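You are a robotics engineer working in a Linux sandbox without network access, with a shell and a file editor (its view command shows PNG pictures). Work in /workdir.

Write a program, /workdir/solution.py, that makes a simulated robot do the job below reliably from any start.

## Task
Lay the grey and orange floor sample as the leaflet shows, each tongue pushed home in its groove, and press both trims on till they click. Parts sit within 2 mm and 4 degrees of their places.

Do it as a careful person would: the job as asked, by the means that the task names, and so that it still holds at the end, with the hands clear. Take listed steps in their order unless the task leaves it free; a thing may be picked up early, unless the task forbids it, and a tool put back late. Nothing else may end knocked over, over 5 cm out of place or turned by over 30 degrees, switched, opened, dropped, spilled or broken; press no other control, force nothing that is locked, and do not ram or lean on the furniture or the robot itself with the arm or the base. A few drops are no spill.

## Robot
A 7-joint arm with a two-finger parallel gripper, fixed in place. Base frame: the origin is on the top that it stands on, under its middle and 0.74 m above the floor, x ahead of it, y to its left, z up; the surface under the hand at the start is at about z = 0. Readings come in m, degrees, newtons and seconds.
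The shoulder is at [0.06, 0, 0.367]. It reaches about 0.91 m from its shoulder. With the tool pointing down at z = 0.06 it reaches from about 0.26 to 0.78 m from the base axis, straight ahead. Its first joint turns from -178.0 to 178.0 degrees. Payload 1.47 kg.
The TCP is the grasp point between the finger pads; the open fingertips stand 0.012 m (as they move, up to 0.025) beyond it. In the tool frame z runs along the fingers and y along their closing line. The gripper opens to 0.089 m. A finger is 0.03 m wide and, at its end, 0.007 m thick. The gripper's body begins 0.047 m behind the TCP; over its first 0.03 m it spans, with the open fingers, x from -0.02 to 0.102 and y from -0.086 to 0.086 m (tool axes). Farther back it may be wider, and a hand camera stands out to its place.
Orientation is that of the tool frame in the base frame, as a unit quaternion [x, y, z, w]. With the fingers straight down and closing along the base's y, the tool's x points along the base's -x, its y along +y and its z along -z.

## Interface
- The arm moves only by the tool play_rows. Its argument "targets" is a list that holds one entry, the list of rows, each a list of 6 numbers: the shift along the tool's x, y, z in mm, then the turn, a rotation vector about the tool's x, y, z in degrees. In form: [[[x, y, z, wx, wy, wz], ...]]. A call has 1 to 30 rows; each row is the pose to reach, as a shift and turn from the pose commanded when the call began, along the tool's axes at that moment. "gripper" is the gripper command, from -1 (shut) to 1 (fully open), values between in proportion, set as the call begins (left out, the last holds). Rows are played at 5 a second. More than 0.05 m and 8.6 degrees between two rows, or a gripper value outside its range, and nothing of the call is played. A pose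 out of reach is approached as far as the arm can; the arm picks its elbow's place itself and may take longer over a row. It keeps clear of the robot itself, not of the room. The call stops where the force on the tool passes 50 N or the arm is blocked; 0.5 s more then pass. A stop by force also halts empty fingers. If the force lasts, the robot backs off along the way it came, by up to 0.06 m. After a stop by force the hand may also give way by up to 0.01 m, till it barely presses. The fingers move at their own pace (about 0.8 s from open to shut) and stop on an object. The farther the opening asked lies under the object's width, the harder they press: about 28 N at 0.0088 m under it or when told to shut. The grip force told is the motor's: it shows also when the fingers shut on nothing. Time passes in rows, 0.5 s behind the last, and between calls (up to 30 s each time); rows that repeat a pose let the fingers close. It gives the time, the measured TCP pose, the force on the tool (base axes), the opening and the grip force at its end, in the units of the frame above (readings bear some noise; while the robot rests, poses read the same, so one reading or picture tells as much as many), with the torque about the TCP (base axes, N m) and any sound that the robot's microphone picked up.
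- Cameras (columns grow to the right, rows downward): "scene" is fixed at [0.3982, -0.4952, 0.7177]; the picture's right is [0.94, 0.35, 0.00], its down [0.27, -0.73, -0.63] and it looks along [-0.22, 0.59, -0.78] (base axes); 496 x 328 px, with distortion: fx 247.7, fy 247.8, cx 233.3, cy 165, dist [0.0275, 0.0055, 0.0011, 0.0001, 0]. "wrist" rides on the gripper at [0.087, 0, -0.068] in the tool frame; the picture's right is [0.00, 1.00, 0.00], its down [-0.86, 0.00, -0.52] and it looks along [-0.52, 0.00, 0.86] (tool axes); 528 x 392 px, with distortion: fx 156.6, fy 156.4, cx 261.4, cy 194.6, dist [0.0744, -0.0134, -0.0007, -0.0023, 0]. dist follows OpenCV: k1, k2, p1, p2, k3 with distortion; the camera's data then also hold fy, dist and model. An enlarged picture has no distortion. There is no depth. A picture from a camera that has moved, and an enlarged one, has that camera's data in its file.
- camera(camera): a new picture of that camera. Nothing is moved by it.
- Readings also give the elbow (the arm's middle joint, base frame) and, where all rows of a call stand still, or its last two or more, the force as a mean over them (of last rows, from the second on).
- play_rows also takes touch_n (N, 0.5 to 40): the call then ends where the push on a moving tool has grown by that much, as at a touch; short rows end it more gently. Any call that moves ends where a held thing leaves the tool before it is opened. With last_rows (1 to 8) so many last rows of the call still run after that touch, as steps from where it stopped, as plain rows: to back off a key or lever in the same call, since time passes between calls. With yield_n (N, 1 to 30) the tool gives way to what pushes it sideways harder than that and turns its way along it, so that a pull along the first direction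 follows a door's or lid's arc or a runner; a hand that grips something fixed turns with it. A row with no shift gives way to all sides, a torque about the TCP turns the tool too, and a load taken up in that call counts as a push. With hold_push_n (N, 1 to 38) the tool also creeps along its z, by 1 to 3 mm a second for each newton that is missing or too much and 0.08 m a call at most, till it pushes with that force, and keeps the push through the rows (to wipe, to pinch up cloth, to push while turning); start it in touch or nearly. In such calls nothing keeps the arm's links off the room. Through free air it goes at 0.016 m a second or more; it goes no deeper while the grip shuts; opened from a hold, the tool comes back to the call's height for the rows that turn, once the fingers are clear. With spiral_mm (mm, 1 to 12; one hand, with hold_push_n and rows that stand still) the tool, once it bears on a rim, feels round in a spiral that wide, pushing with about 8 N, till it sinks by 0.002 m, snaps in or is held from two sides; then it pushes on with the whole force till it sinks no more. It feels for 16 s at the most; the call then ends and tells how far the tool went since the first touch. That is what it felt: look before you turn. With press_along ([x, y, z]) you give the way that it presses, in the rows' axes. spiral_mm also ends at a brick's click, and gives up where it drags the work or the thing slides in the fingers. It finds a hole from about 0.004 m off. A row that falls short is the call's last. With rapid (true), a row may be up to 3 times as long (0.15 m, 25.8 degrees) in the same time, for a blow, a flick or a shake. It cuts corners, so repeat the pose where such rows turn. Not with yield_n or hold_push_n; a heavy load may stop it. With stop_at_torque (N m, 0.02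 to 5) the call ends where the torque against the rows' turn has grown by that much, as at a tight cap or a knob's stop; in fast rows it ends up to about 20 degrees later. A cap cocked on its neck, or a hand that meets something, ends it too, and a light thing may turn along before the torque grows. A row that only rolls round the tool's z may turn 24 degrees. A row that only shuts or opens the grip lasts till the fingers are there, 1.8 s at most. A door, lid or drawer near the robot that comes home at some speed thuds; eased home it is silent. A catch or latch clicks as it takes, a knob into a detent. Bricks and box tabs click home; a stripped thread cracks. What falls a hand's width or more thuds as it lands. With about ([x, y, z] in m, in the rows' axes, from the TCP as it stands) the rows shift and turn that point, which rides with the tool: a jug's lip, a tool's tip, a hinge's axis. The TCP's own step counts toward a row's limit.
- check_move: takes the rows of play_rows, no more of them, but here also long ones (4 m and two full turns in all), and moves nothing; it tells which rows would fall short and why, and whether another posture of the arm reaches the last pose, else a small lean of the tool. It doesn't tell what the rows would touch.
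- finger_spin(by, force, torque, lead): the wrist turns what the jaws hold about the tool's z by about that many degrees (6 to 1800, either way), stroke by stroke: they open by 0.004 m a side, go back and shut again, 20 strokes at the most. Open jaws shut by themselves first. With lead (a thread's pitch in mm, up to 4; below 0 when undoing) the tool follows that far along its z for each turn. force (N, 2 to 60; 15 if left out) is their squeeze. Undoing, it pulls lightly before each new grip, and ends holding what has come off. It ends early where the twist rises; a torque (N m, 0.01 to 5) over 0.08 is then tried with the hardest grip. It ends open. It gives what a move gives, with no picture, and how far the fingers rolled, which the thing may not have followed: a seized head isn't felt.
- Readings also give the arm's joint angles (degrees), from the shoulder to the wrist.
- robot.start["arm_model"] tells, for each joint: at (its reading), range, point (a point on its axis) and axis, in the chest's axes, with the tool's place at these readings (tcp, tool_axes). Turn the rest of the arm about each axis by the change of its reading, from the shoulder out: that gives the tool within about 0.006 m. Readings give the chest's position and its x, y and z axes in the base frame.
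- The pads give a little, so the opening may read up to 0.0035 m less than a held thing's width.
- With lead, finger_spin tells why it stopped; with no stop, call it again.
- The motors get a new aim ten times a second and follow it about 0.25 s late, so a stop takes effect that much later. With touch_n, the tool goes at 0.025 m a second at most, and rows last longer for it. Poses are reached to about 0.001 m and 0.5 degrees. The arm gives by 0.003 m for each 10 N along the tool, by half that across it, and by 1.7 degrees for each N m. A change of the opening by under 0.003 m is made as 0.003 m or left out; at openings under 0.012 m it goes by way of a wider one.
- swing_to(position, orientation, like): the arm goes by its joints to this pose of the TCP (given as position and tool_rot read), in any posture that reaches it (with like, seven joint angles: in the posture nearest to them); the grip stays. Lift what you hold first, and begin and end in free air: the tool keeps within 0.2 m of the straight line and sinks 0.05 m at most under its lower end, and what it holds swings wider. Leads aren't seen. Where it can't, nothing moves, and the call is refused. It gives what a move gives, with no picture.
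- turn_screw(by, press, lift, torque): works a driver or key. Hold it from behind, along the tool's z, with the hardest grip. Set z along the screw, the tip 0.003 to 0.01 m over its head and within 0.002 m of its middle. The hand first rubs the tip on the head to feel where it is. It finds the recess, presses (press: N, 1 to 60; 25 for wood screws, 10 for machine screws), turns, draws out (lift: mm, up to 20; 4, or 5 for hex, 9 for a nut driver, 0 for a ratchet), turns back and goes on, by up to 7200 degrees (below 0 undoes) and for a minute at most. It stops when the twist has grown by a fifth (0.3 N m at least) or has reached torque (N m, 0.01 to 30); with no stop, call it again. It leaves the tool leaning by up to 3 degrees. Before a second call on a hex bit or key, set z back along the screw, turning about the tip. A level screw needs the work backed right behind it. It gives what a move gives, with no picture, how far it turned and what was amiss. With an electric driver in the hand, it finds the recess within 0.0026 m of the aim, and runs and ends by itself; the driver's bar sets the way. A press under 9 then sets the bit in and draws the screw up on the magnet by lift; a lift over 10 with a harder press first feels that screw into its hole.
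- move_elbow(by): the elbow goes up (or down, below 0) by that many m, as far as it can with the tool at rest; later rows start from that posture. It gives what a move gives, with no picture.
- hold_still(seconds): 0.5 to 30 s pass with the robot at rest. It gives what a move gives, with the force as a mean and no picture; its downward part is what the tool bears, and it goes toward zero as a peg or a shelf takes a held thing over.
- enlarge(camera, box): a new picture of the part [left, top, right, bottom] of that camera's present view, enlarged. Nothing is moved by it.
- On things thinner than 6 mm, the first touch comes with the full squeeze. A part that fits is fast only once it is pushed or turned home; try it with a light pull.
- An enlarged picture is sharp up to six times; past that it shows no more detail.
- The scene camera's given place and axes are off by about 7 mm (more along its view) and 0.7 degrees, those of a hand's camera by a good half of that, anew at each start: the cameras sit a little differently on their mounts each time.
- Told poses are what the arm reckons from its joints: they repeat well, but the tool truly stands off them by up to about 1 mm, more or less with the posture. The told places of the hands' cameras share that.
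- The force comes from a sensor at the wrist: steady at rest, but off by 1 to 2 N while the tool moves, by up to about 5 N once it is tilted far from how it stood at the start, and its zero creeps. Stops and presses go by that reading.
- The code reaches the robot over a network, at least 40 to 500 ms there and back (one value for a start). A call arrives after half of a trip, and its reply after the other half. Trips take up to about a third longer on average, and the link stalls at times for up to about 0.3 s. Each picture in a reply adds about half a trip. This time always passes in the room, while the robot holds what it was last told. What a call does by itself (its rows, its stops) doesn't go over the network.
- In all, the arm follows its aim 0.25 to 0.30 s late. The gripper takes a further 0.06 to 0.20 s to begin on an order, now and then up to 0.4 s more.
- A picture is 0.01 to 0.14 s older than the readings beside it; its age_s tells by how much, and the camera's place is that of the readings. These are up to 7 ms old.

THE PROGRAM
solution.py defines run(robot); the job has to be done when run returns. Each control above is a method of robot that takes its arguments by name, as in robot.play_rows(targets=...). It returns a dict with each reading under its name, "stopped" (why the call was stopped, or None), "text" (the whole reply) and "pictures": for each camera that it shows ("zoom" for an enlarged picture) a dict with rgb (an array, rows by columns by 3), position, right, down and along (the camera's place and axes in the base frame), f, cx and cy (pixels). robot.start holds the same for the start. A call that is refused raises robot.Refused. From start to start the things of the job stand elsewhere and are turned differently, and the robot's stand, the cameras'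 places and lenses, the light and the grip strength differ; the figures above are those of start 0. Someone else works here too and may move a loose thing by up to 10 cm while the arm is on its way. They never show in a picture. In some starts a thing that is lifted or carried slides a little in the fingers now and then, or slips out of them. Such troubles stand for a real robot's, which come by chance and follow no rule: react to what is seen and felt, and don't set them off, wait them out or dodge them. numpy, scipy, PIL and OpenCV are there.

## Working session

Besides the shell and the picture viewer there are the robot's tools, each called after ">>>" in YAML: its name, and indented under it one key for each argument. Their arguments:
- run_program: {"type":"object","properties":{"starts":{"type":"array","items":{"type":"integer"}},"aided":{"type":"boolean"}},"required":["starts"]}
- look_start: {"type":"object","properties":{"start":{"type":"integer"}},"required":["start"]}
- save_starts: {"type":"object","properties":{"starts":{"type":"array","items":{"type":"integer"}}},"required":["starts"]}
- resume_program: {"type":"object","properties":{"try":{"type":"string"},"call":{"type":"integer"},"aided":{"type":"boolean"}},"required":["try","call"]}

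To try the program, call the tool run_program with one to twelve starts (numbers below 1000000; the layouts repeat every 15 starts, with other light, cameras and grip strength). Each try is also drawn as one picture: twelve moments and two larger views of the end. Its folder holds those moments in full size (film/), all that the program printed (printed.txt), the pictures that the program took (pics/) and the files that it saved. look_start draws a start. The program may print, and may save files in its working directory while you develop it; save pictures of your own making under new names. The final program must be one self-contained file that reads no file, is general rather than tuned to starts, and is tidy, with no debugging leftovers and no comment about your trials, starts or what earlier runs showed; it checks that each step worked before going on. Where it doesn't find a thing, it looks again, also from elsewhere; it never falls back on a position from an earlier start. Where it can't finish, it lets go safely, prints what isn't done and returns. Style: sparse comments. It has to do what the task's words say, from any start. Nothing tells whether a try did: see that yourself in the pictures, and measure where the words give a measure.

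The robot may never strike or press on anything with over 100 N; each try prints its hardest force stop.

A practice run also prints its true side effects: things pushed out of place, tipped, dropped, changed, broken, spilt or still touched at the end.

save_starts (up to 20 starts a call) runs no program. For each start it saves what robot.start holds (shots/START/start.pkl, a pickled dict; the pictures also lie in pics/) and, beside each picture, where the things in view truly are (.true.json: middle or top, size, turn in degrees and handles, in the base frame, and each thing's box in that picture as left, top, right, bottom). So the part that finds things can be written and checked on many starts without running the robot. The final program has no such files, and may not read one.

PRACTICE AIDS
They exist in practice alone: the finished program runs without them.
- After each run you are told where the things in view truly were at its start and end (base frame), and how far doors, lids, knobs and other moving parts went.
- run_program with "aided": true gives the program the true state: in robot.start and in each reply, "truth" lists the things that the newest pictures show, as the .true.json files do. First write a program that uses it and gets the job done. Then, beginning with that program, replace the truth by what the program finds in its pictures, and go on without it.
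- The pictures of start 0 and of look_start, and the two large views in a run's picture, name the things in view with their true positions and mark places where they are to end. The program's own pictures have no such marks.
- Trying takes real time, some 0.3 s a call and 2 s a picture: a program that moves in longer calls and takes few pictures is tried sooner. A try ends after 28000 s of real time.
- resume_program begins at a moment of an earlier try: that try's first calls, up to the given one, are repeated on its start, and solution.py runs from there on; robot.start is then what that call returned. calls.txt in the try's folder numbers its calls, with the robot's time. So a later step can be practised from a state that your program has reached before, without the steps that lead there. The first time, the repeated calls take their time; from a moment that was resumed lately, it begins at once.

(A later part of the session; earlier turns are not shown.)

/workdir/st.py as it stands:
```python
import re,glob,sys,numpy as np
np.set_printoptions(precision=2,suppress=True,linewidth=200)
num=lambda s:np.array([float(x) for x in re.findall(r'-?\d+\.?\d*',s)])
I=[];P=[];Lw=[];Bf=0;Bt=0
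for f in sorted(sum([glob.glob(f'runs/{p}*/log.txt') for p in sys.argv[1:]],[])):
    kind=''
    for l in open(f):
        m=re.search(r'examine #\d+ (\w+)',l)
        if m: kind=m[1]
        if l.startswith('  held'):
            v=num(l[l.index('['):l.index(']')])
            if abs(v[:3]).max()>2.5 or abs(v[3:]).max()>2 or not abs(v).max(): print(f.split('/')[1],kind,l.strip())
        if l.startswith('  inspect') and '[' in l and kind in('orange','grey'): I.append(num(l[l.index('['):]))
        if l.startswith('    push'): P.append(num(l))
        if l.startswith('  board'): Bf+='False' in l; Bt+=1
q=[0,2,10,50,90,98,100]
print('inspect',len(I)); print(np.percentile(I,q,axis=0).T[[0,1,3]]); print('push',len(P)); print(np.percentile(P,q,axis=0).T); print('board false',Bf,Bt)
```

```bash
cd /workdir && cat src/p3_job.py | head -420
```

```text
# ---------------------------------------------------------------- the job

def steps():
    """Each part with its pose on the board, in the leaflet's order."""
    blocks = [(PATTERN[row][col], frame(-0.069 + SIDE * col, 0.069 - SIDE * row, FLOOR_Z))
              for row in range(3) for col in range(3)]
    return blocks + [("short", frame(0.0785, 0.027, FLOOR_Z, 90)), ("long", frame(-0.015, -0.0785, FLOOR_Z))]


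def between_pins(place):
    return place[0, 3] > 0.03 and place[1, 3] < -0.03


def landings(kind, place, turn):
    """Where on the board a part may be set down that is gripped with this turn."""
    if on_edge(kind):
        return [frame(-0.015, 0.015, FLOOR_Z + TRIM, yaw) for yaw in range(0, 360, 90)]
    if kind not in TONES:
        outward = frame(0.0006, 0) if kind == "short" else frame(0, -0.0006)
        return [outward @ place @ frame(yaw=yaw) for yaw in (0, 180)]
    if between_pins(place):
        return [] if turn % 180 else [place @ frame(0.0053, -0.022, 0, -4)]
    return [place @ (frame(0.022, -0.009) if turn % 180 else frame(0.009, -0.022))]


def square(point, half):
    return point + corners((-half, half), (-half, half), [0])


def overlap(a, b):
    """Whether two sightings (merit, kind, pose) are of the same thing."""
    return norm((a[2] - b[2])[:2, 3]) < 0.02


def level_at(T, z):
    return abs(T[2, 3] - z) < 0.0005 and T[2, 2] > 0.9999


def lowest(kind, T):
    return apply(T, outline(kind))[:, 2].min()


class Job:
    def __init__(self, robot):
        self.robot, self.arm = robot, Arm(robot)
        self.eye = inv(self.arm.pose) @ camera_pose(robot.start["pictures"]["wrist"])
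        self.mount = np.eye(4)
        self.board = self.wood = self.source = self.last_held = None
        self.failures, self.dice = 0, np.random.default_rng(0)
        self.laid, self.stock, self.leads, self.vacant, self.blocked = [], [], [], [], []

    # ------------------------------------------------------------ looking

    def look(self, points=None, camera="wrist"):
        """A picture enlarged to these points, with the hand masked out."""
        arm, lens = self.arm, self.robot.start["pictures"][camera]
        low, high = np.zeros(2), np.array(lens["rgb"].shape[1::-1])
        if points is not None:
            local = apply(inv(arm.pose @ self.eye @ self.mount), points)
            ray = local[:, :2] / np.maximum(local[:, 2:], 0.3 * norm(local, axis=1, keepdims=True))
            r2 = np.minimum((ray ** 2).sum(axis=1, keepdims=True), 3)
            bulge = 1 + lens["dist"][0] * r2 + lens["dist"][1] * r2 ** 2
            pixels = lens["f"] * ray * bulge + [lens["cx"], lens["cy"]]
            low, high = np.clip(pixels.min(axis=0), 0, high - 30), np.clip(pixels.max(axis=0), 30, high)
        reply = self.robot.enlarge(camera=camera, box=[int(v) for v in (*low, *np.ceil(high))])
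        view = View(reply["pictures"]["zoom"], self.mount if camera == "wrist" else np.eye(4))
        if camera == "wrist":
            for box in hand_boxes(arm.opening):
                view.hide(apply(arm.pose, box))
        return view

    def look_at(self, kind, T, margin):
        rim = outline(kind)
        return self.look(apply(T, rim + margin * np.sign(rim) * [1, 1, 0]))

    def look_at_board(self):
        view = self.look(square(apply(self.board, (0, 0, BOARD_Z)), 0.16))
        if self.arm.load:
            kind, held = self.arm.load
            view.hide(apply(self.arm.pose @ held, outline(kind) * [1.12, 1.12, 1]))
        return view

    def cost(self, T, opening, load=None):
        """The arm's strain, a price on straying into unseen room, and some chance after a failure."""
        stray = norm((T[:3, 3] - WRIST * T[:3, 2] - self.board[:3, 3])[:2])
        chance = 0.2 * self.failures * self.dice.random()
        return self.arm.strain(T, opening, load) + 10 * max(0, stray - 0.42) + chance

    def hover(self, point, height, aim=8, side=0.0, roll=None):
        """Brings the wrist camera over point, which then lies aim degrees behind the plumb line."""
        arm, options = self.arm, []
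        wanted, weight = (arm.here()[3], 1 / 900) if roll is None else (roll, 1 / 80)
        for heading, lean, ease in product(range(0, 360, 15), (0, 15, 30), (0, 1, 2)):
            ahead = height * np.tan(np.radians(aim and aim - lean)) - 0.03 * ease
            eye = point + ahead * unit(heading) + side * (1 - ease / 2) * unit(heading + 90)
            T = hand((0, 0, 0), heading, lean)
            T[:3, 3] = eye + [0, 0, height + 0.02 * ease] - (T @ self.eye @ self.mount)[:3, 3]
            price = weight * abs(polar(T)[3] - wanted) + lean / 40 + 0.8 * ease
            options.append((self.cost(T, arm.opening, arm.load) + price, T, ()))
        arm.travel_to_best(options, LOW)
        if arm.twisted() and not arm.load:
            arm.unwind()
            arm.travel_to_best(options, LOW)
        arm.tuck_elbow()

    def rise_high(self):
        if self.arm.pose[2, 3] < HIGH:
            self.arm.slide(frame(z=HIGH - self.arm.pose[2, 3]) @ self.arm.pose, 0.03)

    def glimpse_board(self):
        """Yields likely poses of the board, seen from one place after another."""
        arm = self.arm
        self.rise_high()
        for azimuth in (None, 0, -50, -100, 50, 100):
            if azimuth is None or arm.travel(unpolar(np.r_[azimuth, 0.3, HIGH + 0.03, 0, 0, 10, 0]), HIGH):
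                seen = [find_board(self.look(camera=camera), (0.4, 0), 0.62) for camera in ("scene", "wrist")]
                for value, T in sorted(seen, key=lambda s: -s[0]):
                    if value > 0.38 and 0.15 < norm((T[:3, 3] - SHOULDER)[:2]) < 0.8:
                        yield T

    def survey(self):
        """Finds the board and the leaflet from high above."""
        arm = self.arm
        for board in self.glimpse_board():
            views, leaflet_merit = [], 0
            azimuth, radius = polar(hand(board[:3, 3], 0))[:2]
            first = 90 if arm.here()[3] > 0 else -90
            for roll, lean in ((first, 0), (0, 0), (-first, 0), (-first / 2, 25), (first / 2, 25)):
                spot = np.r_[azimuth, np.clip(radius - 0.03, 0.25, 0.6), HIGH + lean / 1000, roll, 0, lean, 0]
                if not arm.travel(unpolar(spot), HIGH):
                    continue
                views.append(self.look())
                if self.board is None:
                    view = self.look(square(board[:3, 3], 0.2))
                    value, T = find_board(view, board[:3, 3], 0.12)
                    if value > 0.4:
                        self.board, self.wood = frame(z=-T[2, 3]) @ T, board_colours(view, T)[0]
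                if len(views) >= 3 and self.board is not None:
                    _, self.board = calibrate(views, self.board)
                    leaflet_merit, arm.leaflet = find_leaflet(views, self.board)
                    if leaflet_merit > 0.36:
                        return
            if leaflet_merit > 0.28:
                return
            self.board = arm.leaflet = None
        raise Trouble("the board or the leaflet is not to be seen")

    def calibrate(self):
        """Learns how the wrist camera truly sits, from pictures of the board from six places."""
        first = 100 if self.arm.here()[3] > 0 else -100
        for _ in range(2):
            views, self.mount = [], np.eye(4)
            for i, roll in enumerate((first, first, 0, 0, -first, -first)):
                side = 0.1 if i % 4 in (0, 3) else -0.1
                self.hover(apply(self.board, (0, 0, BOARD_Z)), (0.17, 0.23)[i % 2], side=side, roll=roll)
                views.append(self.look_at_board())
            self.mount, self.board = calibrate(views, self.board)
            if min(most_show(view, board_edges(6), self.board) for view in views) > 0.36:
                return
            self.overview()
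            first = -first
        raise Trouble("the pictures of the board disagree")

    def track_board(self, view):
        """Follows small shifts of the board; tells whether it still is where it was thought to be."""
        edges = board_edges(6, self.laid)
        T = fit([view], edges, self.board, flat(0.0015, 0.5, 0.0004))
        if most_show(view, edges, T) < 0.3:
            return False
        half_way = self.arm.load and gap(self.board, T)[0] < 0.002
        self.board = self.board @ twist(untwist(inv(self.board) @ T) / 2) if half_way else T
        return True

    def overview(self):
        """Looks at the board from above and finds it anew if it has been moved."""
        for roll in (None, 0, 80, -80):
            if roll is not None:
                self.hover(apply(self.board, (0, 0, BOARD_Z)), 0.4, 12, roll=roll)
                value, T = find_board(self.look(square(self.board[:3, 3], 0.3)), self.board[:3, 3], 0.16, self.laid)
                if value > 0.3:
                    self.board = frame(z=-T[2, 3]) @ T
            self.hover(apply(self.board, (0, 0, BOARD_Z)), 0.27, 14)
            if self.track_board(self.look_at_board()):
                return
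        raise Trouble("the board is not to be seen")

    def on_board(self, T):
        return abs(apply(inv(self.board), T[:3, 3])[:2]).max() < 0.14

    def is_free(self, T):
        """Whether a part's middle can be at T, outside the board, the fence and what is laid."""
        x, y, z = apply(inv(self.board) @ T, (0, 0, -THICK / 2))
        built = x < -0.096 and y > -0.066 or y > 0.096 and x < 0.066
        built |= any((abs(apply(inv(P), (x, y, z))[:2]) < np.array(SIZES[k]) / 2 + 0.002).all() for k, P in self.laid)
        return max(abs(x), abs(y)) > 0.12 or z > (FLOOR_Z if built else BOARD_Z)

    def spot_parts(self, view, kind, spot, half, rests):
        """Sightings of loose parts; those that line up with a laid part count for less."""
        eye, found = view.pose[:3, 3], []
        for value, T in find_parts(view, kind, spot, half, rests, self.wood, self.is_free):
            behind = apply(inv(self.board), T[:3, 3] + (eye - T[:3, 3]) * (FLOOR_Z - T[2, 3]) / (eye[2] - T[2, 3]))
            lined_up = any(k == kind and norm(place[:3, 3] - behind) < 0.009 for k, place in self.laid)
            if self.arm.distance(np.linspace(T[:3, 3], eye, 40)).min() > 0:
                found.append((value / 2 if lined_up else value, kind, T))
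        return found

    def scan(self, spot, kind, roll=None):
        """Notes the loose parts round a spot; the kind sought is looked for on top of things, too."""
        self.hover(np.r_[spot[:2], TRAY_Z + THICK], 0.38, roll=roll)
        view = self.look(square(np.r_[spot[:2], TRAY_Z], 0.22))
        found, fresh = [], []
        for k in {kind, *(k for k, _ in steps()[len(self.laid):])}:
            found += self.spot_parts(view, k, spot, 0.24, RESTS if k == kind else [TRAY_Z])
        for entry in sorted(found, key=lambda f: -f[0]):
            if not any(overlap(entry, other) for other in fresh):
                fresh.append(entry)
        self.stock = fresh + [old for old in self.stock if not any(overlap(old, new) for new in fresh)]

    def examine(self, kind, guess):
        """The pose of a part near guess, from close above, or None. What lies oddly is seen from three sides."""
        block, edges = kind in TONES, part_edges(kind)
        height, roll = (0.19 if block else 0.26), (None, 40, -40, 100, -100)[self.failures % 5]
        self.hover(guess[:3, 3], height, 0 if block else 8, roll=roll)
        views = [self.look_at(kind, guess, 0.035)]
        found = self.spot_parts(views[0], kind, guess[:3, 3], 0.03, RESTS)
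        if not found:
            return None
        T = lie(views, kind, max(found, key=lambda f: f[0])[2])
        unclear = merit(views, edges, T) < 0.45 or (block and abs(tongue_sign(views[0], T, self.wood)) < 0.3)
        if unclear or not level_at(T, TRAY_Z + THICK):
            for side in (0.07, -0.07):
                self.hover(T[:3, 3], height, side=side)
                views.append(self.look_at(kind, T, 0.02))
                T = lie(views, kind, T)
        if merit(views, edges, T) < (0.35 if block else 0.45) or not self.is_free(T):
            return None
        sign = np.mean([tongue_sign(view, T, self.wood) for view in views]) if block else 1
        if block and self.last_held is not None and gap(T, self.last_held)[0] < 0.08 and self.on_board(T):
            sign += 0.6 * T[:3, 0] @ self.last_held[:3, 0]
        return T @ frame(yaw=180 * (sign < 0)) if abs(sign) > 0.05 else None

    def find(self, kind):
        """The pose of a loose part of this kind; what lies on the board comes first."""
        def rank(entry):
            value, _, T = entry
            if self.on_board(T):
                return value > 0.45, True, value
            awkward = sum(gap(T, B)[0] < 0.02 for B in self.blocked)
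            return value > 0.45, False, abs(norm((T[:3, 3] - SHOULDER)[:2]) - 0.45) - awkward

        side, middle = (1 if kind == "orange" else -1), self.board[:3, 3]
        spots = [*apply(self.arm.leaflet, [(0.29 * s, -0.175, 0) for s in (side, -side)]), middle]
        spots += [middle + 0.3 * unit(bearing(self.arm.leaflet[:, 1]) + a) for a in (140, -140, 60, -60, 180)]
        misses = []
        for _ in range(30):
            known = [e for e in self.stock if e[1] == kind and sum(overlap(e, miss) for miss in misses) < 2]
            if self.leads:
                self.scan(self.leads.pop(), kind)
            elif known:
                best = max(known, key=rank)
                self.stock = [entry for entry in self.stock if entry is not best]
                T = self.examine(kind, best[2])
                if T is not None:
                    return T
                if best[0] > 0.45 and not any(overlap(best, miss) for miss in misses):
                    self.leads.append(best[2][:3, 3])
                misses.append(best)
            elif spots:
                spot = spots.pop(0)
                if self.arm.distance(spot[None])[0] > 0.03 and norm((spot - SHOULDER)[:2]) < 0.8:
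                    self.scan(spot, kind, (None, 60, -60)[self.failures % 3])
            else:
                break
        raise NotSeen("none is to be seen")

    # ------------------------------------------------------------ handling

    def crowding(self, kind, T, side):
        """Signs that a finger has no room on a side of the part: failed grips, or the board and what is on it."""
        spots = [T @ frame(yaw=side) @ frame(SIZES[kind][1] / 2 + 2 * FINGER, y) for y in (-0.015, 0.015)]
        failed = sum(gap(T, B)[0] < 0.02 and abs(B[:3, 1] @ spots[0][:3, 0]) > 0.7 for B in self.blocked)
        return failed + 2 * (not all(map(self.is_free, spots)))

    def way_out(self, kind, T):
        """For a part that leaves the fingers no room, the stroke that draws it into the open; else None."""
        pairs = ((90, 270), (0, 180)) if kind in TONES else ((90, 270),)
        crowded = [[side for side in pair if self.crowding(kind, T, side) > 1] for pair in pairs]
        if not all(crowded):
            return None
        way = -sum(unit(bearing(T[:, 0]) + side) for sides in crowded for side in sides)
        if norm(way) > 0.5:
            return 0.018 * way
        lengthwise = unit(bearing(T[:, 0])) * SIZES[kind][0] / 2
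        return lengthwise if lengthwise @ self.arm.leaflet[:3, 1] < 0 else -lengthwise

    def drag(self, T, stroke):
        """Draws the part at T along, with the shut fingers resting on it."""
        arm, local = self.arm, stroke @ self.board[:3, :3]
        self.leads.append(T[:3, 3])
        point = apply(inv(self.board), T[:3, 3]) + 0.003 * unit(bearing(local))
        start, _ = self.touch_pose(point, bearing((inv(self.board) @ T)[:, 0]), 0, local)
        if not arm.feel(frame(z=-0.004) @ start, creep=0.008):
            raise Trouble("the part is no longer where it was")
        arm.play(arm.line(arm.pose, frame(*stroke) @ arm.pose, 0.005), hold_push_n=6)
        arm.rise(0.03)

    def plans(self, kind, T, place, view):
        """Ways to grip the part at T and to set it down, with their costs."""
        block = kind in TONES
        width, depth = (SIDE + TONGUE, 0.012) if block else (SIZES[kind][1], 0.006)
        opening, plans = width + 0.011, []
        near = [V for V in self.vacant if 0.3 < norm((V[:3, 3] - SHOULDER)[:2]) < 0.62][:2]
        for turn, lean, shift in product(range(0, 360, 90 if block else 180), (0, 10, -10, 18, -18, 25, -25, 32, 40),
                                         (0,) if block else (0, -0.025, 0.025)):
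            middle = np.array([-TONGUE / 2, TONGUE / 2, 0] if block else [shift, 0, 0])
            grip = stance(middle, turn, lean, width, depth)
            load = (kind, inv(grip))
            price = self.cost(T @ grip, opening) + self.cost(frame(z=0.035) @ T @ grip, opening)
            if not np.isfinite(price):
                continue
            price += abs(lean) / 25 + 40 * abs(shift) + self.arm.turn_cost(T @ grip)
            price += 3 * clutter(view, T @ frame(*middle, turn), opening)
            price += 3 * max(self.crowding(kind, T, turn + side) for side in (90, 270))
            goals = [(self.board @ L, L, 0) for L in landings(kind, place, turn)]
            if block:
                goals += [(V @ frame(yaw=yaw), None, 8) for V in near for yaw in range(0, 360, 90)]
            for goal, landing, extra in goals:
                turning = abs(polar(goal @ grip)[3] - polar(T @ grip)[3]) / 900
                plans.append((price + extra + turning + self.cost(goal @ grip, width, load), grip, goal, landing))
        return cheapest(plans, 12), opening

    def carry_pose(self, kind, T, held):
        """Tool pose that holds the part over T at carrying height."""
        return frame(z=max(CARRY_Z - lowest(kind, T), 0.02)) @ T @ inv(held)

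    def pick(self, kind, T, place):
        """Takes the part at T; returns where to set it down: on the board, or else (None) at a handier spot."""
        arm = self.arm
        plans, opening = self.plans(kind, T, place, self.look_at(kind, T, 0.025))
        options = []
        for price, grip, goal, landing in plans:
            start, end = (self.carry_pose(kind, P, inv(grip)) for P in (T, goal))
            carry = next(arm.routes(polar(start), polar(end), end[2, 3], opening - 0.011, (kind, inv(grip))), None)
            if carry:
                then = [T @ grip, start] + thinned(carry, 12) + [goal @ grip]
                options.append((price, frame(z=0.035) @ T @ grip, then, grip, goal, landing))
        self.leads.append(T[:3, 3])
        grip, goal, landing = arm.travel_to_best(options, LOW, opening)[3:]
        view, edges = self.look_at(kind, T, 0.015), part_edges(kind)
        now = fit([view], edges, T, flat(0.0015, 1, 0.0005))
        if seen_merit(view, edges, now) < 0.3 or gap(now, T)[0] > 0.005:
            raise Trouble("the part is no longer where it was")
        T = now
        self.blocked.append(frame(*(T - T @ grip)[:3, 3]) @ T @ grip)
        arm.slide(frame(z=0.016) @ T @ grip, 0.005, touch_n=GUARD)
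        if arm.feel(T @ grip):
            if arm.pose[2, 3] - (T @ grip)[2, 3] > (0.005 if kind in TONES else 0.002):
                raise Trouble("a finger came down on something")
            arm.rise(0.003)
        held = inv(grip) @ inv(T) @ frame(z=(T @ grip)[2, 3] - arm.pose[2, 3]) @ T
        arm.grip(0)
        if not self.holds(kind):
            raise Trouble("the fingers did not shut on the part alone")
        self.blocked.pop()
        arm.load, self.source = (kind, held), T
        arm.slide(self.carry_pose(kind, arm.pose @ held, held), 0.008)
        self.leads.pop()
        if kind in TONES and abs(T[2, 3] - TRAY_Z - THICK) < 0.002 and T[2, 2] > 0.999:
            self.vacant = [V for V in self.vacant if gap(V, T)[0] > 0.06] + [T]
        return goal, landing

    def holds(self, kind):
        return -0.004 < self.arm.opening - SIZES[kind][1] < (0.0048 if kind in TONES else 0.0015)

    def check_load(self):
        """Measures how the part sits in the fingers now."""
        arm = self.arm
        kind, held = arm.load
        if not self.holds(kind):
            raise Trouble("the part has left the fingers")
        T = arm.pose @ held
        square_on = frame(yaw=round((bearing(arm.pose[:, 1]) + 90 - bearing(T[:, 0])) / 90) * 90)
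        T = fit_held(self.look_at(kind, T, 0.012), kind, T @ square_on)
        if T is not None:
            arm.load = (kind, inv(arm.pose) @ T @ inv(square_on))

    def bring(self, goal):
        arm = self.arm
        above = self.carry_pose(arm.load[0], goal, arm.load[1])
        arm.travel_to_best([(0, above, ())], above[2, 3])

    def lower(self, goal, rest):
        """Lowers the load toward goal until it touches or its underside is at height rest; returns that height."""
        arm = self.arm
        kind, held = arm.load
        bottom = lowest(kind, goal)
        arm.slide(frame(z=FLOOR_Z + 0.004 - bottom) @ goal @ inv(held), 0.006)
        arm.feel(frame(z=rest - bottom) @ goal @ inv(held), creep=0.007)
        if not self.holds(kind):
            raise Trouble("the part has left the fingers")
        return lowest(kind, arm.pose @ held)

    def release(self):
        arm = self.arm
        self.last_held = arm.pose @ arm.load[1]
        arm.grip(arm.opening + 0.0075)
        arm.load = None
        arm.rise(0.024, 0.008)
        return self.last_held

    def set_down(self, kind, landing):
        """Carries the part to its landing on the board and lets go; returns its pose on the board."""
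        rest, enough = (BOARD_Z - 0.003, BOARD_Z + 0.003) if kind in TONES else (PIN_Z - 0.0035, PIN_Z - 0.002)
        for nudge in (0, 0.001, -0.001, 0.002, -0.002):
            self.bring(self.board @ landing)
            self.check_load()
            if not self.track_board(self.look_at_board()):
                self.overview()
                self.bring(self.board @ landing)
                self.check_load()
```

```bash
cd /workdir && sed -n 420,600p src/p3_job.py; cat dev.py; cat t38.py; cat build.sh sm.sh
```

```text
                self.check_load()
            if self.lower(self.board @ frame(nudge) @ landing, rest) < enough:
                return inv(self.board) @ self.release()
            self.arm.rise(0.012, 0.006)
        raise Trouble("the part does not go down on the board")

    def touch_pose(self, point, heading, depth, stroke):
        """Brings the shut fingers over a point of the board; returns their pose down at it."""
        arm, options = self.arm, []
        for turn, lean in product((0, 180), (0, 10, -10, 20, -20)):
            T = self.board @ stance(point, heading + turn, lean, 0, depth)
            end = frame(*(self.board[:3, :3] @ stroke)) @ T
            above = frame(z=depth + 0.007) @ T
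            options.append((self.cost(T, 0) + self.cost(end, 0) + abs(lean) / 15 + arm.turn_cost(T), above, (T, end)))
        return arm.travel_to_best(options, FLOOR_Z + 0.007 + fingertip(0), 0)[2]

    def push_home(self, place, T):
        """Pushes the block at T on the board into the corner, side by side; tells whether it all went."""
        arm = self.arm
        offset = np.r_[(T - place)[:2, 3], 0]
        first = int(-offset[1] > offset[0])
        slack = 0.004 + SIDE / 2 * abs(T[1, 0])
        for axis in (first, 1 - first, first):
            outward = unit(-90 * axis)
            away = max(offset @ outward, 0) + slack
            offset[axis] = 0
            point = place[:3, 3] + offset + (SIDE / 2 + FINGER + away) * outward
            if between_pins(place) and axis == 0:
                point[1] += 0.013
            start, end = self.touch_pose(point, 90 - 90 * axis, 0.0045, -(away + 0.0025) * outward)
            if arm.press(start, creep=0.001) > 0.002:
                arm.rise(0.012, 0.006)
                return False
            short = arm.press(end, 3.5, 0.003, 0.005)
            back = frame(*(self.board[:3, :3] @ outward * 0.004)) @ arm.pose
            arm.play([back, back, frame(z=0.006) @ back, frame(z=0.0125) @ back])
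            if short > 0.0045:
                return False
            slack = 0.005
        return True

    def press_home(self, kind, place):
        """Presses a trim down in the middle and by each pin; tells whether it has clicked."""
        arm = self.arm
        for along in (0, HOLES[kind] - 0.02, 0.02 - HOLES[kind]):
            start, _ = self.touch_pose(apply(place, (along, 0, 0)), bearing(place[:, 0]), 0, np.zeros(3))
            arm.feel(frame(z=-0.003) @ start, creep=0.007)
            force = 38 if along and not arm.clicked else 30
            arm.play(arm.line(arm.pose, frame(z=-0.016) @ arm.pose, 0.001), touch_n=force)
            arm.play(arm.line(arm.pose, frame(z=0.024) @ arm.pose, 0.006))
        return arm.clicked

    def inspect(self, kind, place):
        """From the overview: the pose on the board of the part at or beside its place, or None."""
        view, edges = self.look_at(kind, self.board @ place, 0.03), laid_edges(kind)
        guesses = [frame(x, -y) for x in (0, 0.009, 0.018) for y in (0, 0.009, 0.018)] if kind in TONES else [frame()]
        fits = [fit([view], edges, self.board @ guess @ place, flat(0.0025, 1.5)) for guess in guesses]
        values = [seen_merit(view, edges, T) * likeness(view, kind, T, self.wood) for T in fits]
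        return inv(self.board) @ fits[np.argmax(values)] if max(values) > 0.3 else None

    def tip_back(self, kind, place):
        """Stands a trim that has rolled onto its narrow side on the laid floor, and tips it flat again."""
        arm, lost = self.arm, self.last_held
        self.leads.append(lost[:3, 3])
        T = self.find(kind)
        # Its top faces the way it has rolled.
        rolled = (T - (self.board if self.on_board(T) else lost))[:3, 3]
        goal, _ = self.pick(kind, T @ frame(yaw=180 * (rolled @ T[:3, 1] < 0)), place)
        self.bring(goal)
        self.lower(goal, FLOOR_Z - 0.003)
        arm.grip(0.04)
        arm.load = None
        self.leads.append(goal[:3, 3])
        arm.slide(frame(*(-0.03 * goal[:3, 1])) @ arm.pose, 0.003, touch_n=GUARD)
        arm.rise(0.03)

    def fetch(self, kind, place):
        """Gets a part onto the board beside its place; returns its pose there."""
        for _ in range(4):
            try:
                T = self.find(kind)
            except NotSeen:
                if kind in TONES or self.last_held is None:
                    raise
                self.tip_back(f"{kind} on edge", place)
                continue
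            local, stroke = inv(self.board) @ T, self.way_out(kind, T)
            if pushable(kind, place, local):
                return local
            if stroke is not None:
                self.drag(T, stroke)
                continue
            goal, landing = self.pick(kind, T, place)
            if landing is not None:
                return self.set_down(kind, landing)
            self.bring(goal)
            self.check_load()
            self.lower(goal, lowest(kind, goal) - 0.003)
            self.stock.append((1, kind, self.release()))
        raise Trouble("no grip suits the place")

    def lay(self, kind, place):
        block, T = kind in TONES, self.fetch(kind, place)
        self.leads.append(apply(self.board, T[:3, 3]))
        for tolerance in (0.0012, 0.0016, 0.002, 0.002):
            pushed = block and self.push_home(place, T)
            self.overview()
            T = self.inspect(kind, place)
            if T is None or not pushable(kind, place, T):
                break
            if pushed and seated(place, T, tolerance) if block else self.press_home(kind, place):
                self.leads.pop()
                return
        raise Trouble("the part is not home")

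    def confirm(self):
        """Checks in a last picture that every part lies in its place."""
        self.overview()
        for kind, place in self.laid:
            view, T = self.look_at(kind, self.board @ place, 0.012), self.board @ place
            outlined = kind in TONES or merit([view], part_edges(kind), T, 0.0015) > 0.3
            if not outlined or likeness(view, kind, T, self.wood) < 0.3:
                raise Trouble(f"a {NAMES[kind]} is not seen in its place")

    def recover(self):
        """Puts back what the hand still holds, or notes where it was lost, and lifts the hand."""
        arm = self.arm
        if arm.load and self.holds(arm.load[0]):
            kind = arm.load[0]
            try:
                self.bring(self.source)
            except Trouble as trouble:
                print(f"setting the part down where it is: {trouble}")
            arm.feel(frame(z=-lowest(kind, arm.pose @ arm.load[1]) - 0.003) @ arm.pose)
            self.leads.append(self.release()[:3, 3])
        elif arm.load:
            self.last_held, arm.load = arm.pose @ arm.load[1], None
            self.leads.append(self.last_held[:3, 3])
        elif arm.opening > 0.005 and arm.pose[2, 3] < 0.06:
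            arm.grip(arm.opening + 0.006)
        if arm.pose[2, 3] < 0.08:
            arm.play(arm.line(arm.pose, frame(z=0.08 - arm.pose[2, 3]) @ arm.pose, 0.01))
        arm.tuck_elbow()

    def attempt(self, what, action, tries):
        for self.failures in range(tries):
            try:
                return action()
            except (Trouble, ValueError, self.robot.Refused) as trouble:
                print(f"{what}: {trouble}")
            try:
                self.recover()
                if self.failures % 3 == 2:
                    self.arm.unwind()
            except (Trouble, self.robot.Refused) as trouble:
                print(f"while recovering: {trouble}")
        raise GiveUp(f"{what} failed {tries} times")

    def work(self):
        self.attempt("finding the board", self.survey, 2)
        self.attempt("measuring the board", self.calibrate, 3)
        for kind, place in steps():
            self.attempt(f"laying the {NAMES[kind]}", lambda: self.lay(kind, place), 9)
            self.laid.append((kind, place))
            self.arm.clicked, self.last_held = False, None
        self.attempt("the last check", self.confirm, 3)


def run(robot):
    job = Job(robot)
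    try:
        job.work()
        print("The floor sample is laid and both trims have clicked on.")
    except GiveUp as reason:
        left = ", ".join(NAMES[kind] for kind, _ in steps()[len(job.laid):])
        print(f"Stopped: {reason}. Not done: {left or 'the last check'}.")


# ======== development wrapper
import pickle, inspect as _i, time as _t
np.set_printoptions(precision=2,suppress=True,linewidth=200)
LOG=[]; TXT=[]; DROP=0; TDROP=2; DROPS=6; DSEED=1; RL=[]
def say(*a): TXT.append(' '.join(str(x) for x in a))
_print=print
def print(*a):
    if not str(a[0]).startswith(('laying','while')): _print(*a)
    say('!!',*a)
def mm(A,B): return untwist(inv(A)@B)*[1000,1000,1000,1,1,1]
def run(robot, _run=run):
    J={}
    en=robot.enlarge
    oi=Job.__init__
    def init(s,r): oi(s,r); J['j']=s
    Job.__init__=init
    ol=Job.look
    def look(s,points=None,camera='wrist'):
        pics={}
        class R:
            start=robot.start
            def enlarge(_,**k): r=en(**k); pics['r']=r; return r
        s.robot=R()
        try: v=ol(s,points,camera)
        finally: s.robot=robot
        tag=[f.function for f in _i.stack()[1:5] if not f.function.startswith(('look','<','w_'))][0]
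        if _i.stack()[1].function=='look_at_board': tag+='.board'
        LOG.append(dict(tag=tag,pic=pics['r']['pictures']['zoom'],tool=s.arm.pose,opening=s.arm.opening,cam=camera,pts=points,mount=s.mount,board=s.board,load=s.arm.load,laid=list(s.laid),truth=pics['r'].get('truth'),wood=s.wood,leaflet=s.arm.leaflet))
        return v
    Job.look=look
    def hook(cls,name,fn):
        o=getattr(cls,name)
        def w_(s,*a,**k):
            pre=dict(board=getattr(s,'board',None),load=getattr(getattr(s,'arm',s),'load',None))
            r=o(s,*a,**k); fn(s,a,r,pre); return r
        setattr(cls,name,w_)
    n=lambda:'#%d'%(len(LOG)-1)
    hook(Job,'survey',lambda s,a,r,p:say('survey',n(),s.board[:2,3]*1000,round(bearing(s.board[:,0]),1),'leaflet',apply(s.arm.leaflet,(0,.0965,0))[:2]*1000,round(bearing(s.arm.leaflet[:,0]),1)))
    hook(Job,'calibrate',lambda s,a,r,p:say('calib',n(),mm(np.eye(4),s.mount),s.board[:2,3]*1000,round(bearing(s.board[:,0]),2)))
    hook(Job,'track_board',lambda s,a,r,p:say('  board',n(),r,mm(p['board'],s.board)[[0,1,2,5]],round(seen_merit(a[0],board_edges(6,s.laid),s.board),2)))
    hook(Job,'scan',lambda s,a,r,p:say('  scan',n(),[(k[0]+'%.2f'%v) for v,k,T in s.stock]))
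    hook(Job,'examine',lambda s,a,r,p:say(len(s.laid),'examine',n(),a[0],None if r is None else (r[:3,3]*1000,round(bearing(r[:,0])),float(round(np.degrees(np.arccos(min(1,r[2,2]))),1)))))
    hook(Job,'pick',lambda s,a,r,p:say('  pick',n(),polar(s.arm.pose),'op',round(s.arm.opening*1000,1),'shift',mm(a[1],s.source)[[0,1,2,5]],np.round(s.arm.reply['joint angles']),'' if r[1] is not None else 'STAGING'))
    hook(Job,'check_load',lambda s,a,r,p:say('  held',n(),mm(inv(p['load'][1]),inv(s.arm.load[1])),'op',round(s.arm.opening*1000,1)))
    hook(Job,'lower',lambda s,a,r,p:say('  lower',round(r*1000,1),bool(s.arm.reply['stopped']),np.array(s.arm.reply['wrist_force']),polar(s.arm.pose)[[1,3,5]]))
    hook(Job,'inspect',lambda s,a,r,p:say('  inspect',n(),None if r is None else mm(a[1],r)[[0,1,2,5]]))
    def felt(s,a,r,p):
        c=[f.function for f in _i.stack()[2:6] if f.function not in('press','w_')][0]
        if r and ('was asked' not in s.reply['stopped'] or c not in('push_home','lower') or c=='push_home' and gap(s.pose,a[0])[0]>.004): say('    feel',c,round(gap(s.pose,a[0])[0]*1000,1),'z',round(s.pose[2,3]*1000,1),np.array(s.reply['wrist_force']),s.reply['stopped'][:90] if 'was asked' not in s.reply['stopped'] else '')
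    hook(Arm,'feel',felt)
    hook(Arm,'press',lambda s,a,r,p:len(a)>1 and say('    push',round(r*1000,1),round(norm(s.reply['wrist_force'][:2]),1)))
    hook(Job,'drag',lambda s,a,r,p:say('  DRAG',a[1]*1000))
    hook(Arm,'unwind',lambda s,a,r,p:say('    unwind',np.round(s.joints)))
    def played(s,a,r,p):
        if s.reply.get('heard') or _i.stack()[2].function=='press_home' and r: say('    heard',s.reply.get('heard'),'z',round(s.pose[2,3]*1000,1),np.array(s.reply['wrist_force']))
    hook(Arm,'play',played)
    def rd(s,a,r,p):
        st=str(r.get('stopped') or '')
        RL.append(dict(pose=s.pose,joints=r['joint angles'],elbow=r['elbow'],clock=r['clock'],leaflet=s.leaflet,by=[f.function for f in _i.stack()[2:12] if not f.function.startswith(('w_','<'))]))
        if 'leant' in r['text']: say('    STOP LEANT',[l for l in r['text'].split('\n') if 'leant' in l],r['elbow'])
        if norm(r['wrist_force'])>15 or st and 'was asked' not in st: say('    STOP',st[:110],np.array(r['wrist_force']),'z',round(s.pose[2,3]*1000),[f.function for f in _i.stack()[2:10] if not f.function.startswith(('w_','<'))][:5])
    hook(Arm,'read',rd)
    cm=robot.check_move
    def check(**k):
        r=cm(**k)
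        if r.get('would fall short'): say('    nofollow',[f.function for f in _i.stack()[2:9] if not f.function.startswith(('w_','travel','can'))][0],r['text'].split('(',1)[1].split(':')[1][:45])
        return r
    robot.check_move=check
    if DROP:
        op=Arm.play; rg=np.random.default_rng(int(abs(robot.start['pictures']['wrist']['f'])*1e3)+DSEED); left=[DROPS]
        def w_(s,poses,opening=None,**k):
            if s.load and len(poses)>5 and not k and left[0] and 'bring' in [f.function for f in _i.stack()[1:7]] and rg.random()<DROP:
                left[0]-=1; i=int(rg.integers(1,len(poses)-1))
                r=op(s,poses[:i])
                if r: return r
                s.read(robot.play_rows(targets=s.rows(poses[i:i+2]),gripper=float((s.opening+.012)/.0889*2-1)))
                s.read(robot.hold_still(seconds=.5)); op(s,[frame(z=.02)@s.pose]); op(s,[s.pose],0)
                say('   DROP',s.load[0],np.round((inv(J['j'].board)@s.pose@s.load[1])[:3,3]*1000)); return 'injected drop'
            return op(s,poses,opening,**k)
        Arm.play=w_
    if TDROP:
        ob=Job.bring; rg2=np.random.default_rng(int(abs(robot.start['pictures']['wrist']['f'])*1e3)+DSEED); cnt={}
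        def w_b(s,goal):
            k=s.arm.load[0]
            if k in HOLES and _i.stack()[1].function=='set_down' and cnt.get(k,0)<TDROP:
                cnt[k]=cnt.get(k,0)+1; d=rg2.uniform(-.004,.014); a=s.arm
                ob(s,frame(*(s.board[:3,:3]@([d,0,0] if k=='short' else [0,-d,0])))@goal@frame(yaw=rg2.normal()*2))
                a.read(robot.play_rows(targets=a.rows([a.pose]*2),gripper=float((a.opening+.012)/.0889*2-1)))
                a.read(robot.hold_still(seconds=.5)); a.play([frame(z=.02)@a.pose]); a.play([a.pose],0)
                tt=[t for t in robot.camera(camera='wrist').get('truth',[]) if k+' edge' in t['name']]
                say('   DROP',k,round(d*1000,1),[(np.round(apply(inv(s.board),t['centre'])*1000),t['tilt']) for t in tt]); raise Trouble('injected drop')
            return ob(s,goal)
        Job.bring=w_b
    hook(Job,'tip_back',lambda s,a,r,p:say('  TIPPED',[(np.round(apply(inv(s.board),t['centre'])*1000),t['tilt']) for t in robot.camera(camera='wrist').get('truth',[]) if a[0].split()[0]+' edge' in t['name']]))
    t=_t.process_time()
    try: _run(robot)
    finally:
        _print('cpu',round(_t.process_time()-t)); pickle.dump(LOG,open('log.pkl','wb')); pickle.dump((robot.start['arm_model'],RL),open('reads.pkl','wb')); open('log.txt','w').write('\n'.join(TXT)+'\n')
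import pickle,glob,sys,numpy as np,sol as S,collections
from scipy.spatial.transform import Rotation as R
np.set_printoptions(precision=2,suppress=True,linewidth=200)
def links(M,q):
    T=np.eye(4); out=[]
    P=np.array(M['point'])+[0,0,.367]; A=np.array(M['axis'])
    for i in range(7):
        G=np.eye(4); G[:3,:3]=R.from_rotvec(A[i]/np.linalg.norm(A[i])*(q[i]-M['at'][i]),degrees=True).as_matrix(); G[:3,3]=P[i]-G[:3,:3]@P[i]; T=T@G
        if i==1: out.append(S.apply(T,P[2]))
        if i==2: out.append(S.apply(T,P[3]))
        if i==3: out+= [S.apply(T,P[4]-.3425*A[4]),S.apply(T,P[4])]
    return np.array(out)
if __name__=='__main__':
  for f in sorted(glob.glob(f'runs/{sys.argv[1]}_*/reads.pkl')):
    M,RL=pickle.load(open(f,'rb')); lf=[r['leaflet'] for r in RL if r['leaflet'] is not None][-1]
    rows=[]
    for r in RL:
        c=S.polar(r['pose']); lat=(r['elbow']-S.SHOULDER)@S.unit(c[0]+90); L=links(M,r['joints'])
        H=S.apply(r['pose'],[(0,0,-.247),(.09,0,-.07),(0,0,0)])
        # toward the wall, from the shoulder
        w=lambda P:((P-S.SHOULDER)@lf[:3,0]).max()
        rows.append((abs(lat),w(L),w(H),np.hypot(*(L[:3,:2]-[-.11,.17]).T).min(),'/'.join(b for b in r['by'] if b not in('play','travel','travel_to_best','attempt','work','lay','run','fetch'))))
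    n=sum('tuck_elbow' in r['by'] for r in RL)
    print(f.split('/')[1][4:],'tucks',n,'| lat %.2f %s'%max((r[0],r[4]) for r in rows),'| arm->wall %.2f %s'%max((r[1],r[4]) for r in rows),'| hand %.2f %s'%max((r[2],r[4]) for r in rows),'| post %.2f'%min(r[3] for r in rows), 'shoulder x in leaflet frame %.2f'%S.apply(np.linalg.inv(lf),S.SHOULDER)[0])
#!/bin/bash
cd /workdir; cat src/p*.py > sol.py; cat sol.py $1 > solution.py; python -c "import solution"
#!/bin/bash
grep "!!\|STOP\|DROP" runs/$1_*/log.txt | grep -v "is laid and\|no longer where\|!!.*held thing\|injected" | sed 's/; the commanded pose is now the measured one//; s/log.txt//' | cut -c10-170 ; python st.py $1;  for d in runs/$1_*; do echo -n "${d#*_start}: $(grep -c "feel push" $d/log.txt) $(grep -c inspect $d/log.txt) $(grep -c "examine.*None" $d/log.txt) $(grep -c nofollow $d/log.txt) $(grep -c unwind $d/log.txt) $(grep -c "board.*False" $d/log.txt) | "; done; echo; echo "(false pushes, inspects, None, nofollow, unwind, board false)"
```

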